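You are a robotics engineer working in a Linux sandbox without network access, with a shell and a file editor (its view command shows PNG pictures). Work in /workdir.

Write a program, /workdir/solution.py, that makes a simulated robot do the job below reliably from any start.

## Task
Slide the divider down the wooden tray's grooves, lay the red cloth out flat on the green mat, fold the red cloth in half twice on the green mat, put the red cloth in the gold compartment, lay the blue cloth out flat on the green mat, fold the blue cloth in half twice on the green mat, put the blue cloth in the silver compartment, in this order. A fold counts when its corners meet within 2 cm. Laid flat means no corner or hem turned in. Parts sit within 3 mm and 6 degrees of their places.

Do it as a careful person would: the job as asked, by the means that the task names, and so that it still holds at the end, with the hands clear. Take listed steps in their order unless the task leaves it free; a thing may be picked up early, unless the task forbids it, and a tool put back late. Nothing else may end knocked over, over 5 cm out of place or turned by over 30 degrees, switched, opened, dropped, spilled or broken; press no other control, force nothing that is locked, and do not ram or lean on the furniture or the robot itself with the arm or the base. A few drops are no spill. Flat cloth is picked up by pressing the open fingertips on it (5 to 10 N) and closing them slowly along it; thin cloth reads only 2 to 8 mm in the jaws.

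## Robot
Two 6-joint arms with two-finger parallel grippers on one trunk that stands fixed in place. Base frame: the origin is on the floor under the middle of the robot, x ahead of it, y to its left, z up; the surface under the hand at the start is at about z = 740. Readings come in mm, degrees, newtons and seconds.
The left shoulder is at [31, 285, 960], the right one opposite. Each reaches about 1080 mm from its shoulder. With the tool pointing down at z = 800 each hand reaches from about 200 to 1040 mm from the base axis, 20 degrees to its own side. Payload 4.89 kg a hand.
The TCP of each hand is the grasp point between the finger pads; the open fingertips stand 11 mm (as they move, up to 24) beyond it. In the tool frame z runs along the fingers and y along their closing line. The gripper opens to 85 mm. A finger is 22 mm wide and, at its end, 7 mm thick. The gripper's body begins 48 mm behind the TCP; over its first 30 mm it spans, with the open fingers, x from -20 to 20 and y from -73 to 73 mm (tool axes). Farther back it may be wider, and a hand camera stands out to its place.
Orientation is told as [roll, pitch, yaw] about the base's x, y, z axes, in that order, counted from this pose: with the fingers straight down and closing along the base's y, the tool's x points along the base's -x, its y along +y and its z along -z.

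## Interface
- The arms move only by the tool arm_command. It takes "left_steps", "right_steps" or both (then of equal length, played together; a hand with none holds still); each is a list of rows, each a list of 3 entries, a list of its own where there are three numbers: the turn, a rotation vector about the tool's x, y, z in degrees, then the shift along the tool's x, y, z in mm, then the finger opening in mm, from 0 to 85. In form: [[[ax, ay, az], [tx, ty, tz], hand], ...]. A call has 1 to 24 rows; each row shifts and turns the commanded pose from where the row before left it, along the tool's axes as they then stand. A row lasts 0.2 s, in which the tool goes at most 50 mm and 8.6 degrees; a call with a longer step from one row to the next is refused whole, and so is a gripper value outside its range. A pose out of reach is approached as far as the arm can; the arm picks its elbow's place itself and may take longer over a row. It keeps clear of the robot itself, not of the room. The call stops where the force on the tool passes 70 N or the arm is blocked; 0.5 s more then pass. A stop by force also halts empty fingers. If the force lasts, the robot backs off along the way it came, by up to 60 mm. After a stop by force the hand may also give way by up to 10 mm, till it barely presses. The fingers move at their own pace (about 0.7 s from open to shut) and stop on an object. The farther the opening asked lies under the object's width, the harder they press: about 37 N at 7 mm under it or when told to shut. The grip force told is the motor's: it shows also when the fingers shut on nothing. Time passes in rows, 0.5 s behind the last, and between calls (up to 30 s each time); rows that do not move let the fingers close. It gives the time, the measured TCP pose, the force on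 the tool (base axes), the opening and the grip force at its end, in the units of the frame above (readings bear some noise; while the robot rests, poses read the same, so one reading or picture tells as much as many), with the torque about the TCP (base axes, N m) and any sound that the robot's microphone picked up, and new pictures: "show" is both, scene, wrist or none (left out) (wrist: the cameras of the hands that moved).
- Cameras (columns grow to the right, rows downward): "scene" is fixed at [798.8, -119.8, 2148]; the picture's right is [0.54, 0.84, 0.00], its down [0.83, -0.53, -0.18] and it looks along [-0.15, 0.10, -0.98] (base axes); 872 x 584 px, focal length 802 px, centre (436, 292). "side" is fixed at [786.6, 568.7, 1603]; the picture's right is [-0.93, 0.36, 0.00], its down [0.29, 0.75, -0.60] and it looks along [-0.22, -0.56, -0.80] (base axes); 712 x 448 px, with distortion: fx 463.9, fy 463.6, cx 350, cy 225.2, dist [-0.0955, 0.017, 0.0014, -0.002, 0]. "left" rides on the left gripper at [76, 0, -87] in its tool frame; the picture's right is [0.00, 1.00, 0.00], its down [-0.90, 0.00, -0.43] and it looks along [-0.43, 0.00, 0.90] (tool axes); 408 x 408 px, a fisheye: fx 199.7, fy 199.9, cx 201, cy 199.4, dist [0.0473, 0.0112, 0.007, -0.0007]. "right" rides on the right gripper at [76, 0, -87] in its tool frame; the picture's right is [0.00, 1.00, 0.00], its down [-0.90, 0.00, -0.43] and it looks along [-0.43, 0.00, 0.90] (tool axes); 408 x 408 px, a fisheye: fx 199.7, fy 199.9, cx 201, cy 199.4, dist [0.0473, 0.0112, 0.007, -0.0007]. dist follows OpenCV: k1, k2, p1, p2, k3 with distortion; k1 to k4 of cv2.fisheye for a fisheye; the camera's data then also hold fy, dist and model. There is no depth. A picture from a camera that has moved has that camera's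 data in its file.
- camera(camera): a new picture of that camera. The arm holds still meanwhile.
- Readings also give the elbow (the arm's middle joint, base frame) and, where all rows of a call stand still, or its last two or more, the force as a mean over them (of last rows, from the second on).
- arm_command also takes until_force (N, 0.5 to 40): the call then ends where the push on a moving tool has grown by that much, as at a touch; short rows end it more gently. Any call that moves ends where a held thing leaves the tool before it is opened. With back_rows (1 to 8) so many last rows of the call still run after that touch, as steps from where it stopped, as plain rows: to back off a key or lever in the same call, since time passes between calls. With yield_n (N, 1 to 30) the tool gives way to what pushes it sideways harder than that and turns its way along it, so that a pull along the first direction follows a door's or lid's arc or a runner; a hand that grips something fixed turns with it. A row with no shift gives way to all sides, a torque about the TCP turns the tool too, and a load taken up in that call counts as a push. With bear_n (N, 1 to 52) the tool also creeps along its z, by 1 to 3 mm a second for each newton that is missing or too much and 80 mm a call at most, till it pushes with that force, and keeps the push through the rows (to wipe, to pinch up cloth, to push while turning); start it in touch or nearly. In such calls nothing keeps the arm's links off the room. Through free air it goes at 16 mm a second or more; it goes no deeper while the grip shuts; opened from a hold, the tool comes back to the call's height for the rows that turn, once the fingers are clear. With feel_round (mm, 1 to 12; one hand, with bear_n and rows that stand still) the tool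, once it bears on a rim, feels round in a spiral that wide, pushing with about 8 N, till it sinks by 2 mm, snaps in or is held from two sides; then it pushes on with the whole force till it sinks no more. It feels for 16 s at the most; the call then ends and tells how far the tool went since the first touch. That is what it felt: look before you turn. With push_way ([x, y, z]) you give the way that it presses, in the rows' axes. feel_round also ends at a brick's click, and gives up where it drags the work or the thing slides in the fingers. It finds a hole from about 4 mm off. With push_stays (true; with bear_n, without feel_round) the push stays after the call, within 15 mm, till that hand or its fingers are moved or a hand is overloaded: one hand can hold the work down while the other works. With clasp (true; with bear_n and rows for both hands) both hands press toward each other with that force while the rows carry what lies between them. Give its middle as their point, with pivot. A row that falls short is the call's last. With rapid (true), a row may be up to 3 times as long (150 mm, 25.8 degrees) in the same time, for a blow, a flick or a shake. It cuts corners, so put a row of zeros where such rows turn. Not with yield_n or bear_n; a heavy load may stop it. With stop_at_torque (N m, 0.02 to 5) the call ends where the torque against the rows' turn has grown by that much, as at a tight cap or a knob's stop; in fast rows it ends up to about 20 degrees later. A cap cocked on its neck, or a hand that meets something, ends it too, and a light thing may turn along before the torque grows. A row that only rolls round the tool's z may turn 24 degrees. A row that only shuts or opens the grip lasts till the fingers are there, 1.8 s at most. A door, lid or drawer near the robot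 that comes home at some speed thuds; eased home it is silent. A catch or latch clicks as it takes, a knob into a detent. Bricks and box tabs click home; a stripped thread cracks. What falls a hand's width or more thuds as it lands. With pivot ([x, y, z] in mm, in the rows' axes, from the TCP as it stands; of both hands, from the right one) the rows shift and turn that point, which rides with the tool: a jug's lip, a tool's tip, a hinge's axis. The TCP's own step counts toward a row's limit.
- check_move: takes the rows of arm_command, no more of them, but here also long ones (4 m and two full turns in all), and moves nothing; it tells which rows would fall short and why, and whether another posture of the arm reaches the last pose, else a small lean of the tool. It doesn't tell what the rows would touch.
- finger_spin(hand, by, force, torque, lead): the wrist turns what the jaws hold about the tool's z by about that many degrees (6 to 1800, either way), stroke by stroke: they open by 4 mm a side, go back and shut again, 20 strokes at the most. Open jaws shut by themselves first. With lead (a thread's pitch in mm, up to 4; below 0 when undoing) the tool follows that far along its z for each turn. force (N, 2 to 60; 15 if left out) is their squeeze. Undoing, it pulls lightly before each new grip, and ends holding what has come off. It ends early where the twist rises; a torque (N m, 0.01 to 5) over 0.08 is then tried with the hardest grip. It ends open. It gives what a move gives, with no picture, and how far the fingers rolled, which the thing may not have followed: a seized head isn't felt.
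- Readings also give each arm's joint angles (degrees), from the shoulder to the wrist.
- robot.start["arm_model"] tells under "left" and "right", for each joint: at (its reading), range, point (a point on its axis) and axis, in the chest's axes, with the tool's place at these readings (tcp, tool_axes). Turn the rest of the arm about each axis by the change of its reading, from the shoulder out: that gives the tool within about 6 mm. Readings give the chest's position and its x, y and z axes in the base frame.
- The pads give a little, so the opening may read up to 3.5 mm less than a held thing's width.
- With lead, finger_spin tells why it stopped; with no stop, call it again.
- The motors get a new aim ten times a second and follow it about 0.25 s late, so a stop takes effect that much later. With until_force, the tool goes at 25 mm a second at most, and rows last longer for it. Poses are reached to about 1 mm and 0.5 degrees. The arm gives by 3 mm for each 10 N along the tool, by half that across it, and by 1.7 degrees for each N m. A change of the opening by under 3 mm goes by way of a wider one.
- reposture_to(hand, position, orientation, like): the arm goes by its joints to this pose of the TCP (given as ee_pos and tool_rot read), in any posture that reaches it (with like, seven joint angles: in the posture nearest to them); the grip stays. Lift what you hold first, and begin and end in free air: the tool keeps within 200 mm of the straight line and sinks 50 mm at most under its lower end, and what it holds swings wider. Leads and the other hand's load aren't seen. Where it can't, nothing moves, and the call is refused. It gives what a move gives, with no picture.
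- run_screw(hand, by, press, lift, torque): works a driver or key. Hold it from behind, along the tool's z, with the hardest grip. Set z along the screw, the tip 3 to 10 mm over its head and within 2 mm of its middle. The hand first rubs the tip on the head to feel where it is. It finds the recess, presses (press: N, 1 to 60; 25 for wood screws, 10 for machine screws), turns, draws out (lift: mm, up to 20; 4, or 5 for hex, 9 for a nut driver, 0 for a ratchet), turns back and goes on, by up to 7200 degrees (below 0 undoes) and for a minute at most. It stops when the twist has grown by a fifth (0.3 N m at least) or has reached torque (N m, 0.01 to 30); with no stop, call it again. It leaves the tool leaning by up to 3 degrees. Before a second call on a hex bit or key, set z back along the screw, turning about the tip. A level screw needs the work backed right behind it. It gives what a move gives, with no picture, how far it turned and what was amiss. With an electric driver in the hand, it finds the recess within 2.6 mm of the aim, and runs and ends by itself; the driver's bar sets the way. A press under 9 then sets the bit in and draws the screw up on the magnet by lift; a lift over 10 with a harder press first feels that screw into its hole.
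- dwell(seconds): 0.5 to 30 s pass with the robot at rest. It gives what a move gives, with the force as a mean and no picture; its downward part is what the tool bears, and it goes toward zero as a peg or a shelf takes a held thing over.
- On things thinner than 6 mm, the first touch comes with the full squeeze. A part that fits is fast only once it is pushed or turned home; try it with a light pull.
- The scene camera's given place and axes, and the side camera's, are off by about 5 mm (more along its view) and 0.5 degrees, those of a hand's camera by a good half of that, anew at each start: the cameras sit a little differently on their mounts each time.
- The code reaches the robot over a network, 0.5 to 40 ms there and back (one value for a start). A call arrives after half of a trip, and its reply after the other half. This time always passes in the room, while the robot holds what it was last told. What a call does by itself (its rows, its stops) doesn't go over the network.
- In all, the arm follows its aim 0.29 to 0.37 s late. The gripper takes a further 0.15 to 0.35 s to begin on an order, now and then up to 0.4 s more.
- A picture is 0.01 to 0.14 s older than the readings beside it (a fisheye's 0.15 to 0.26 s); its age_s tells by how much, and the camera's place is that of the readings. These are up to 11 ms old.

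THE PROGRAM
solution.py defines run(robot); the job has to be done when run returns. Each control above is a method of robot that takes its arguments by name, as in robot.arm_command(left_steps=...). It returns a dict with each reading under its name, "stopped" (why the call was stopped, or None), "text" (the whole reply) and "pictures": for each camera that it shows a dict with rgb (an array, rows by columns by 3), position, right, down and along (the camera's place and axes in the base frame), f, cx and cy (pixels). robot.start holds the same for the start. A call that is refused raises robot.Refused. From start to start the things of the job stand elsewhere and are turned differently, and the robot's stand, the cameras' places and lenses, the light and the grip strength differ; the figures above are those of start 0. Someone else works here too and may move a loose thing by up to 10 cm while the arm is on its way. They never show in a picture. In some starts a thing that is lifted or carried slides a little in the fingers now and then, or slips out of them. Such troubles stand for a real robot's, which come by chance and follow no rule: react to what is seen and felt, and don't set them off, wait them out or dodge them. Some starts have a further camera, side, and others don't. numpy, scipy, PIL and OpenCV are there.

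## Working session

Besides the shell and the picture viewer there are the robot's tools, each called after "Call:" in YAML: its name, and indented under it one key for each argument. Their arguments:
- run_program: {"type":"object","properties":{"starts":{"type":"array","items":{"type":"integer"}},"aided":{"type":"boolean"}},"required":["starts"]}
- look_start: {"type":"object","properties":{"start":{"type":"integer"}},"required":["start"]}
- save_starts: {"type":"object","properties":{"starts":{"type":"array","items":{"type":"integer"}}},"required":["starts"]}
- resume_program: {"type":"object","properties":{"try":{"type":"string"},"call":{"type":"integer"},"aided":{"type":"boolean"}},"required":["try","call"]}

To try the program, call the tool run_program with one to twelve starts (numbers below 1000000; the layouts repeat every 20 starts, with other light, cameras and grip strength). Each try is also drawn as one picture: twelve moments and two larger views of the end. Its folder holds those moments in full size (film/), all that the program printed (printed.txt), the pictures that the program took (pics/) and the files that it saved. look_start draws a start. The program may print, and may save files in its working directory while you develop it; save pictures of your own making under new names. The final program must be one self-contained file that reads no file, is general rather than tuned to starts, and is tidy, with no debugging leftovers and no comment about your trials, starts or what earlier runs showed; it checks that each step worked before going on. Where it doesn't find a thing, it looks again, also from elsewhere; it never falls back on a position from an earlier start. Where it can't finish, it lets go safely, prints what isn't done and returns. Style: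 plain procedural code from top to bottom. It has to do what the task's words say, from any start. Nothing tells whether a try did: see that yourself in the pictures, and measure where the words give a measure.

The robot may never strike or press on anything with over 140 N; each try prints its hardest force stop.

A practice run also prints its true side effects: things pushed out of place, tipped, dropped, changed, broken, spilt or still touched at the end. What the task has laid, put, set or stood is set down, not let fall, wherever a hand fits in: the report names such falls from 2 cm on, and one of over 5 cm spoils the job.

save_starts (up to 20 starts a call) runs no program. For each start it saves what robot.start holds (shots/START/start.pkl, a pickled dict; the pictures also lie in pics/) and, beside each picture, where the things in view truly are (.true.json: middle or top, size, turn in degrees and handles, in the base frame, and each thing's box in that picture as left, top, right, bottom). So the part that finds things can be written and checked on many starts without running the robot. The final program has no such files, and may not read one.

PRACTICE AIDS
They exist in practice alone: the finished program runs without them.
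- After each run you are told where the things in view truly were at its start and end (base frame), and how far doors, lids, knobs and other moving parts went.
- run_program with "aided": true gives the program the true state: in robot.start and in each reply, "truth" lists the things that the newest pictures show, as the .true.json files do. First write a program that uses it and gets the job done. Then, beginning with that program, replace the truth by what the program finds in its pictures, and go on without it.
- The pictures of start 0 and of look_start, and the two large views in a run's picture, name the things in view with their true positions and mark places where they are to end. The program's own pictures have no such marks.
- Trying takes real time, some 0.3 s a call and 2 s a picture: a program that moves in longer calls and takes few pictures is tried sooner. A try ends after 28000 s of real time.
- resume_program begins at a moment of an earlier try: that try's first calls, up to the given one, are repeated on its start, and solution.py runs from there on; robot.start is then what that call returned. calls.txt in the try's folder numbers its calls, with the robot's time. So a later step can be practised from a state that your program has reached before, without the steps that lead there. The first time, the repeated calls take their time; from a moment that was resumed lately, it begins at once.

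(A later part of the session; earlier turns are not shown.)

View /workdir/pics/a.png

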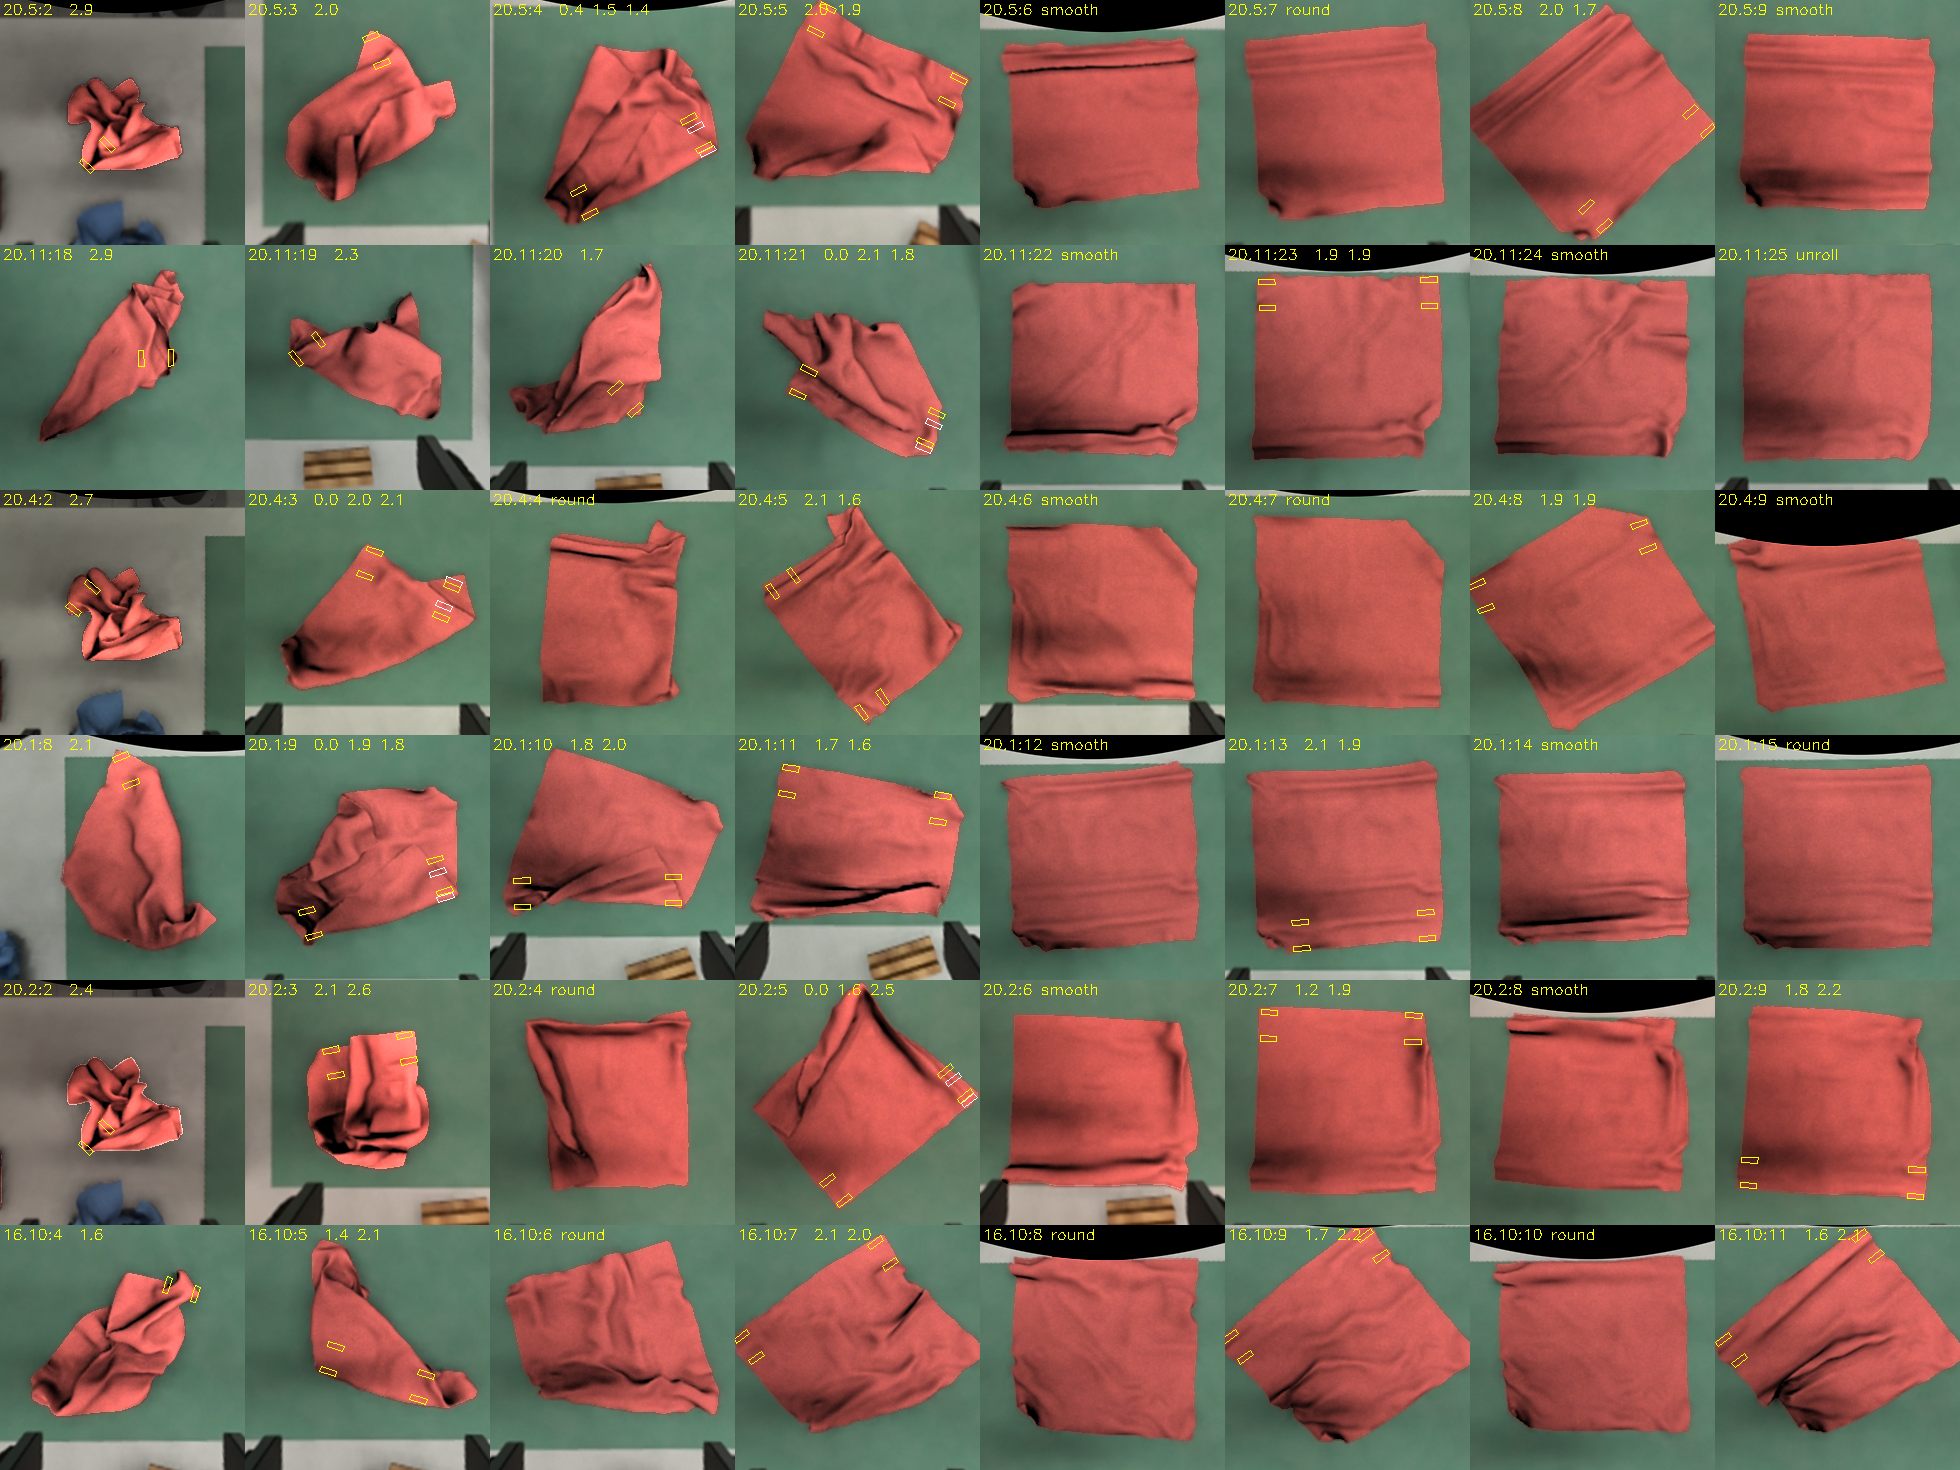

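```bash
cd /workdir; ls; wc -l src/*.py; cat build.sh; cat src/a_base.py
```

```text
T.py
__pycache__
build.sh
ce.py
cr.py
cu.py
dev
dims.py
ed.py
fl.py
fo.py
gg.py
gs.py
hz.py
li.py
ls.py
mock.py
mont.py
ms.py
pics
pk.py
pl.py
pp.py
pv.py
qv.py
reach.py
runs
seg.py
shots
sl.py
solution.py
sq.py
src
st.py
start0
summ.py
tb.py
tg.py
tr.py
vm.py
   361 src/a_base.py
   354 src/a_base_019.py
   628 src/b_cloth.py
   488 src/b_cloth_012.py
   558 src/b_cloth_013.py
   606 src/b_cloth_014.py
   548 src/b_cloth_015.py
   544 src/b_cloth_015pre.py
   556 src/b_cloth_016.py
   596 src/b_cloth_019.py
   389 src/c_tray.py
   276 src/c_tray_015.py
   375 src/c_tray_019.py
    45 src/dbg.py
    19 src/e10.py
    28 src/e13.py
    29 src/e15.py
    24 src/e17.py
    33 src/e9.py
    11 src/e_t.py
    29 src/z_run.py
  6497 total
#!/bin/bash
cd /workdir/src && cat a_base.py dbg.py "$@" > ../solution.py && python3 -m py_compile ../solution.py && echo built
import re

import cv2
import numpy as np
from scipy.ndimage import gaussian_filter1d
from scipy.spatial.transform import Rotation
import time, pickle, traceback  #dbg

HANDS = ('left', 'right')
SIDE = {'left': 1, 'right': -1}
FINGERS_DOWN = np.diag([-1.0, 1.0, -1.0])
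TIP = 25.0                      # fingertips beyond the TCP, fingers nearly shut
HALF_FINGER = 11.0
CAMERA_PLACE = np.array([76.0, 0.0, -87.0])
CAMERA_TILT = 25.5
TABLE = 740.0                   # until it has been felt
AHEAD = np.array([650.0, 0.0])

state = {}


def log(*a):  #dbg
    with open('log.txt', 'a') as f:  #dbg
        print('%6.1f' % state['reply']['clock'], *[short(x) for x in a], file=f)  #dbg


# ---------------------------------------------------------------- geometry

def unit(v):
    return np.asarray(v, float) / np.linalg.norm(v)


def across(v):
    return np.array([-v[1], v[0]])


def at(xy, z):
    return np.array([xy[0], xy[1], z], float)


def heading(degrees):
    return np.array([np.cos(np.radians(degrees)), np.sin(np.radians(degrees))])


def angle_of(v):
    return np.degrees(np.arctan2(v[1], v[0]))


def wrap(degrees, period=360.0, middle=0.0):
    return (degrees - middle + period / 2) % period - period / 2 + middle


def distance(a, b):
    return float(np.linalg.norm(np.asarray(a) - np.asarray(b)))


def tilted(axis, degrees):
    """Turn about a level axis."""
    return Rotation.from_rotvec(np.radians(degrees) * at(axis, 0)).as_matrix()


def yawed(degrees):
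    return Rotation.from_euler('z', degrees, degrees=True).as_matrix()


def turned(v, degrees):
    return yawed(degrees)[:2, :2] @ v


def down(yaw):
    """Tool axes with the fingers pointing down."""
    return yawed(yaw) @ FINGERS_DOWN


def fit_line(points):
    """A point, the direction and the largest deviation of the best line."""
    middle = points.mean(0)
    way = np.linalg.svd(points - middle, full_matrices=False)[2][0]
    if way @ (points[-1] - points[0]) < 0:
        way = -way
    return middle, way, np.abs((points - middle) @ across(way)).max()


def crossing(a, b):
    return a[0] + np.linalg.solve(np.c_[a[1], -b[1]], b[0] - a[0])[0] * a[1]


def area(outline):
    x, y = outline.T
    return 0.5 * np.sum(x * np.roll(y, -1) - y * np.roll(x, -1))


def bounding_box(points):
    """Middle, direction of the long sides, length and width."""
    middle, (a, b), turn = cv2.minAreaRect(points.astype(np.float32))
    return np.array(middle), heading(turn if a >= b else turn + 90), max(a, b), min(a, b)


# ---------------------------------------------------------------- moving

def measured(hand):
    reply = state['reply']
    turn = Rotation.from_euler('xyz', reply[hand + '_tool_rot'], degrees=True).as_matrix()
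    return np.array(reply[hand + '_ee_pos'], float), turn @ FINGERS_DOWN


def place_of(hand):
    return state['aim'][hand][0]


def axes_of(hand):
    return state['aim'][hand][1]


def opening_of(hand):
    return state['reply'][hand + '_opening']


def fill_in(hand, way):
    """A waypoint is (place, axes, opening); None keeps the value before it."""
    last = (*state['aim'][hand], state['grip'][hand])
    full = [last]
    for point in way:
        last = tuple(old if new is None else new for old, new in zip(last, point))
        full.append(last)
    return full


def rows_needed(a, b, step):
    turn = np.degrees(Rotation.from_matrix(a[1].T @ b[1]).magnitude())
    return max(1, int(np.ceil(max(distance(a[0], b[0]) / step, turn / 8.4))))


def rows_between(a, b, count):
    axes = a[1]
    turn = Rotation.from_matrix(axes.T @ b[1]).as_rotvec() / count
    shift = (np.asarray(b[0], float) - a[0]) / count
    rows = []
    for _ in range(count):
        rows.append([np.degrees(turn).tolist(), (axes.T @ shift).tolist(), float(b[2])])
        axes = axes @ Rotation.from_rotvec(turn).as_matrix()
    return rows


def move(ways, step=48.0, rest=0, **options):
    """Takes the hands together through their waypoints and returns why it stopped, or None."""
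    full = {h: fill_in(h, list(way) + [(None, None, None)] * rest) for h, way in ways.items()}
    rows, legs = {h: [] for h in ways}, []
    for leg in range(len(next(iter(full.values()))) - 1):
        count = max(rows_needed(way[leg], way[leg + 1], step) for way in full.values())
        legs += [leg] * count
        for h, way in full.items():
            rows[h] += rows_between(way[leg], way[leg + 1], count)
    t0 = time.time()  #dbg
    for first in range(0, len(legs), 24):
        reply = state['reply'] = state['robot'].arm_command(
            **{h + '_steps': r[first:first + 24] for h, r in rows.items()}, **options)
        if reply['stopped'] or 'out of reach' in reply['text']:
            break
    if reply.get('truth'): state['truth'] = reply['truth']  #dbg
    extra = [l for l in reply['text'].splitlines() if not l.startswith(('left_', 'right_', 'chest', 'clock', 'left joints', 'right joints'))]  #dbg
    log('move', len(legs), 'real %.0f' % (time.time() - t0), *['| %s e%s p%s r%s f%s o%s g%s' % (h[0], np.round(measured(h)[0] - full[h][-1][0]).astype(int).tolist(), np.round(reply[h + '_ee_pos'], 1).tolist(), np.round(reply[h + '_tool_rot']).astype(int).tolist(), np.round(reply[h + '_wrist_force']).astype(int).tolist(), reply[h + '_opening'], round(reply[h + '_gripper_force'])) for h in ways], *(['EXTRA'] + extra if extra else []))  #dbg
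    row = re.search(r'stopped in row (\d+)', reply['text'])
    leg = legs[min(first + int(row.group(1)), len(legs)) - 1] if row else legs[-1]
    for h, way in full.items():
        place, axes, state['grip'][h] = way[leg + 1]
        if reply['stopped'] or 'out of reach' in reply['text']:
            place, axes = measured(h)
        state['aim'][h] = (np.asarray(place, float), axes)
    if 'bear_n' in options:
        state['aim'] = {h: (measured(h)[0], axes_of(h)) for h in HANDS}
    if reply['stopped'] and 'left the tool' in reply['text']:
        move({h: way[leg + 1:] for h, way in full.items()}, step, **options)
        return 'slipped'
    return reply['stopped'] or ('out of reach' if 'out of reach' in reply['text'] else None)


def settle(ways, **options):
    """A move through free air, after which the poses are counted from the measured ones."""
    stopped = move(ways, rest=1, **options)
    state['aim'].update({h: measured(h) for h in ways})
    return stopped


def shifted(hand, xy=(0, 0), z=0.0, opening=None):
    return place_of(hand) + at(xy, z), None, opening


def parked(hand):
    return [520.0, 420.0 * SIDE[hand], 1000.0], down(-45 * SIDE[hand]), None


def other(hand):
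    return 'right' if hand == 'left' else 'left'


def let_go():
    """Sets down whatever the hands hold, opens them and takes them clear."""
    holding = [h for h in HANDS if state['grip'][h] == 0 and opening_of(h) > 0.8]
    if holding:
        move({h: [(at(place_of(h), state['z'] + TIP + 15), None, None)] for h in holding}, step=5, until_force=5)
        move({h: [(None, None, 20)] for h in holding}, rest=1)
    move({h: [(at(place_of(h), max(place_of(h)[2], state['z'] + 130)), None, None)] for h in HANDS})
    move({h: [(None, None, 85), (None, None, 85), parked(h)] for h in HANDS})


# ---------------------------------------------------------------- pictures

def project(picture, points):
    d = np.asarray(points, float) - picture['position']
    x, y, z = d @ picture['right'], d @ picture['down'], d @ picture['along']
    if picture.get('model') == 'fisheye':
        r = np.maximum(np.hypot(x, y), 1e-9)
        t = np.arctan2(r, z)
        k = picture['dist']
        scale = t * (1 + k[0] * t**2 + k[1] * t**4 + k[2] * t**6 + k[3] * t**8) / r
    else:
        scale = 1 / z
    u = picture['cx'] + picture['f'] * x * scale
    v = picture['cy'] + picture.get('fy', picture['f']) * y * scale
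    return np.stack([u, v], -1)


def sample(picture, points):
    """The picture's colours at a grid of points in the base frame."""
    uv = project(picture, points).astype(np.float32)
    return cv2.remap(picture['rgb'], uv[..., 0], uv[..., 1], cv2.INTER_CUBIC).astype(np.float32)


def plane_view(picture, middle, way, along, aside, height):
    """A level plane this high over the mat, with rows along way and columns across it."""
    xy = middle + along[:, None, None] * way + aside[None, :, None] * across(way)
    return sample(picture, np.dstack([xy, np.full(xy.shape[:2], state['z'] + height)]))


def top_view(picture, middle, half, height):
    """1 mm a pixel, rows along x and columns along y."""
    steps = np.arange(-half, half + 1.0)
    return plane_view(picture, middle, heading(0), steps, steps, height)


def outlines(mask, middle, least):
    """Outlines of the patches in a top view, anticlockwise in steps of 1 mm."""
    mask = cv2.morphologyEx(mask.astype(np.uint8), cv2.MORPH_OPEN, np.ones((3, 3), np.uint8))
    found = []
    for contour in cv2.findContours(mask, cv2.RETR_EXTERNAL, cv2.CHAIN_APPROX_NONE)[0]:
        if cv2.contourArea(contour) < least:
            continue
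        points = contour[:, 0, ::-1] - len(mask) // 2 + np.asarray(middle, float)
        points = gaussian_filter1d(points if area(points) > 0 else points[::-1], 1.2, axis=0, mode='wrap')
        points = np.vstack([points, points[:1]])
        run = np.r_[0, np.cumsum(np.linalg.norm(np.diff(points, axis=0), axis=1))]
        steps = np.arange(0, run[-1])
        found.append(np.c_[np.interp(steps, run, points[:, 0]), np.interp(steps, run, points[:, 1])])
    return found


def coloured(picture, view, colour):
    """Where a view shows this colour."""
    r, g, b = cv2.split(cv2.GaussianBlur(view, (0, 0), 0.8) * picture['balance'])
    total = r + g + b + 25
    if colour == 'red':
        return (r - np.maximum(g, b) > 0.13 * total) & (g - b < 0.25 * (r - g))
    if colour == 'blue':
        return (b - g > 0.035 * total) & (b - r > 0.11 * total)
    if colour == 'dark wood':
        return (r - b > 0.05 * total) & (g - b > 0.11 * (r - b)) & (g - b < 0.41 * (r - b))
    if colour == 'green':
        return (g - b > 0.015 * total) & (g - r > 0.07 * total)
    return (r - b > np.maximum(0.06 * total, 11)) & (g - b > 0.25 * (r - g)) & (r - g > 0.015 * total)


def tool_frame(picture):
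    sin, cos = np.sin(np.radians(CAMERA_TILT)), np.cos(np.radians(CAMERA_TILT))
    x = -cos * picture['down'] - sin * picture['along']
    z = -sin * picture['down'] + cos * picture['along']
    axes = np.column_stack([x, picture['right'], z])
    return picture['position'] - axes @ CAMERA_PLACE, axes


def white_balance(picture):
    """Gains that turn the pale parts of a wide view grey."""
    pixels = picture['rgb'].reshape(-1, 3).astype(np.float32)
    bright = pixels.max(1)
    pale = pixels[(bright > 80) & (bright < 250) & (bright - pixels.min(1) < 0.22 * bright)]
    white = np.median(pale, 0) if len(pale) > 500 else np.ones(3)
    return (white.mean() / white).astype(np.float32)


def snap(camera):
    reply = state['robot'].camera(camera=camera)
    if reply.get('truth'): state['truth'] = reply['truth']  #dbg
    picture = dict(reply['pictures'][camera])
    for key in ('position', 'right', 'down', 'along'):
        picture[key] = np.array(picture[key], float)
    if camera not in state['balance'] or picture['position'][2] > state['z'] + 260:
        state['balance'][camera] = white_balance(picture)
    picture['balance'] = state['balance'][camera]
    if camera in state['mount']:
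        picture['position'] += tool_frame(picture)[1] @ state['mount'][camera]
    return picture


def view_from(hand, xy, height, yaw=0.0):
    move({hand: [(at(xy, state['z'] + height), down(yaw), 85)], other(hand): [parked(other(hand))]}, rest=2)
    return snap(hand)


def search(finder, *what):
    """Looks over the table from one place after another until the finder has an answer."""
    for hand, y in (('left', 0), ('right', -200), ('left', 250), ('scene', 0)):
        if hand == 'scene':
            move({h: [parked(h)] for h in HANDS})
        picture = snap(hand) if hand == 'scene' else view_from(hand, AHEAD + [45, y], 350)
        found = finder(picture, *what)
        save(picture, 'search_' + finder.__name__)  #dbg
        log('SEARCH', finder.__name__, hand, y, found if found is None or len(found) < 5 else found.mean(0))  #dbg
        if found is not None:
            return found
    return None


def mount_error(picture):
    """How far a hand camera sits off its given place, judged by where it sees the open fingertips."""
    place, axes = tool_frame(picture)
    steps = np.arange(-12, 12.1, 0.2)
    normals, offsets = [], []
    for sign in (1, -1):
        tip = np.array([9.1, sign * 46.0, 9.6])
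        y, z = np.meshgrid(tip[1] + steps, tip[2] + steps)
        grey = sample(picture, place + np.stack([np.full_like(y, tip[0]), y, z], -1) @ axes.T)[..., 1]
        finger, ground = np.percentile(grey[:30], 15), np.median(grey[-10:])
        dark = grey < 0.4 * finger + 0.6 * ground
        wide = np.nonzero(dark.sum(1) > 17)[0]
        if ground < finger + 25 or not len(wide) or not 20 < wide.max() < len(steps) - 12:
            return None
        seen = tip + [0, steps[dark[wide.max() - 8]].mean(), steps[wide.max()]]
        ray = unit(seen - CAMERA_PLACE)
        normals.append(np.eye(3) - np.outer(ray, ray))
        offsets.append(normals[-1] @ (tip - CAMERA_PLACE))
    error = np.linalg.lstsq(np.vstack(normals), np.concatenate(offsets), rcond=None)[0]
    return error if np.linalg.norm(error) < 10 else None


def calibrate(hand):
    """Holds the open fingers over the plain mat to find the hand camera's true place."""
    for yaw in (-45, -90, 0):
        error = mount_error(view_from(hand, state['mat'], 110, yaw * SIDE[hand]))
        log('MOUNT', hand, error)  #dbg
        if error is not None:
            state['mount'][hand] = error
            return


def begin(robot):
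    state.update(robot=robot, reply=robot.start, z=TABLE, mount={}, balance={}, dice=np.random.default_rng(0))
    state['aim'] = {h: measured(h) for h in HANDS}
    state['grip'] = {h: 85.0 for h in HANDS}
    state['truth'] = robot.start.get('truth') or []  #dbg
```

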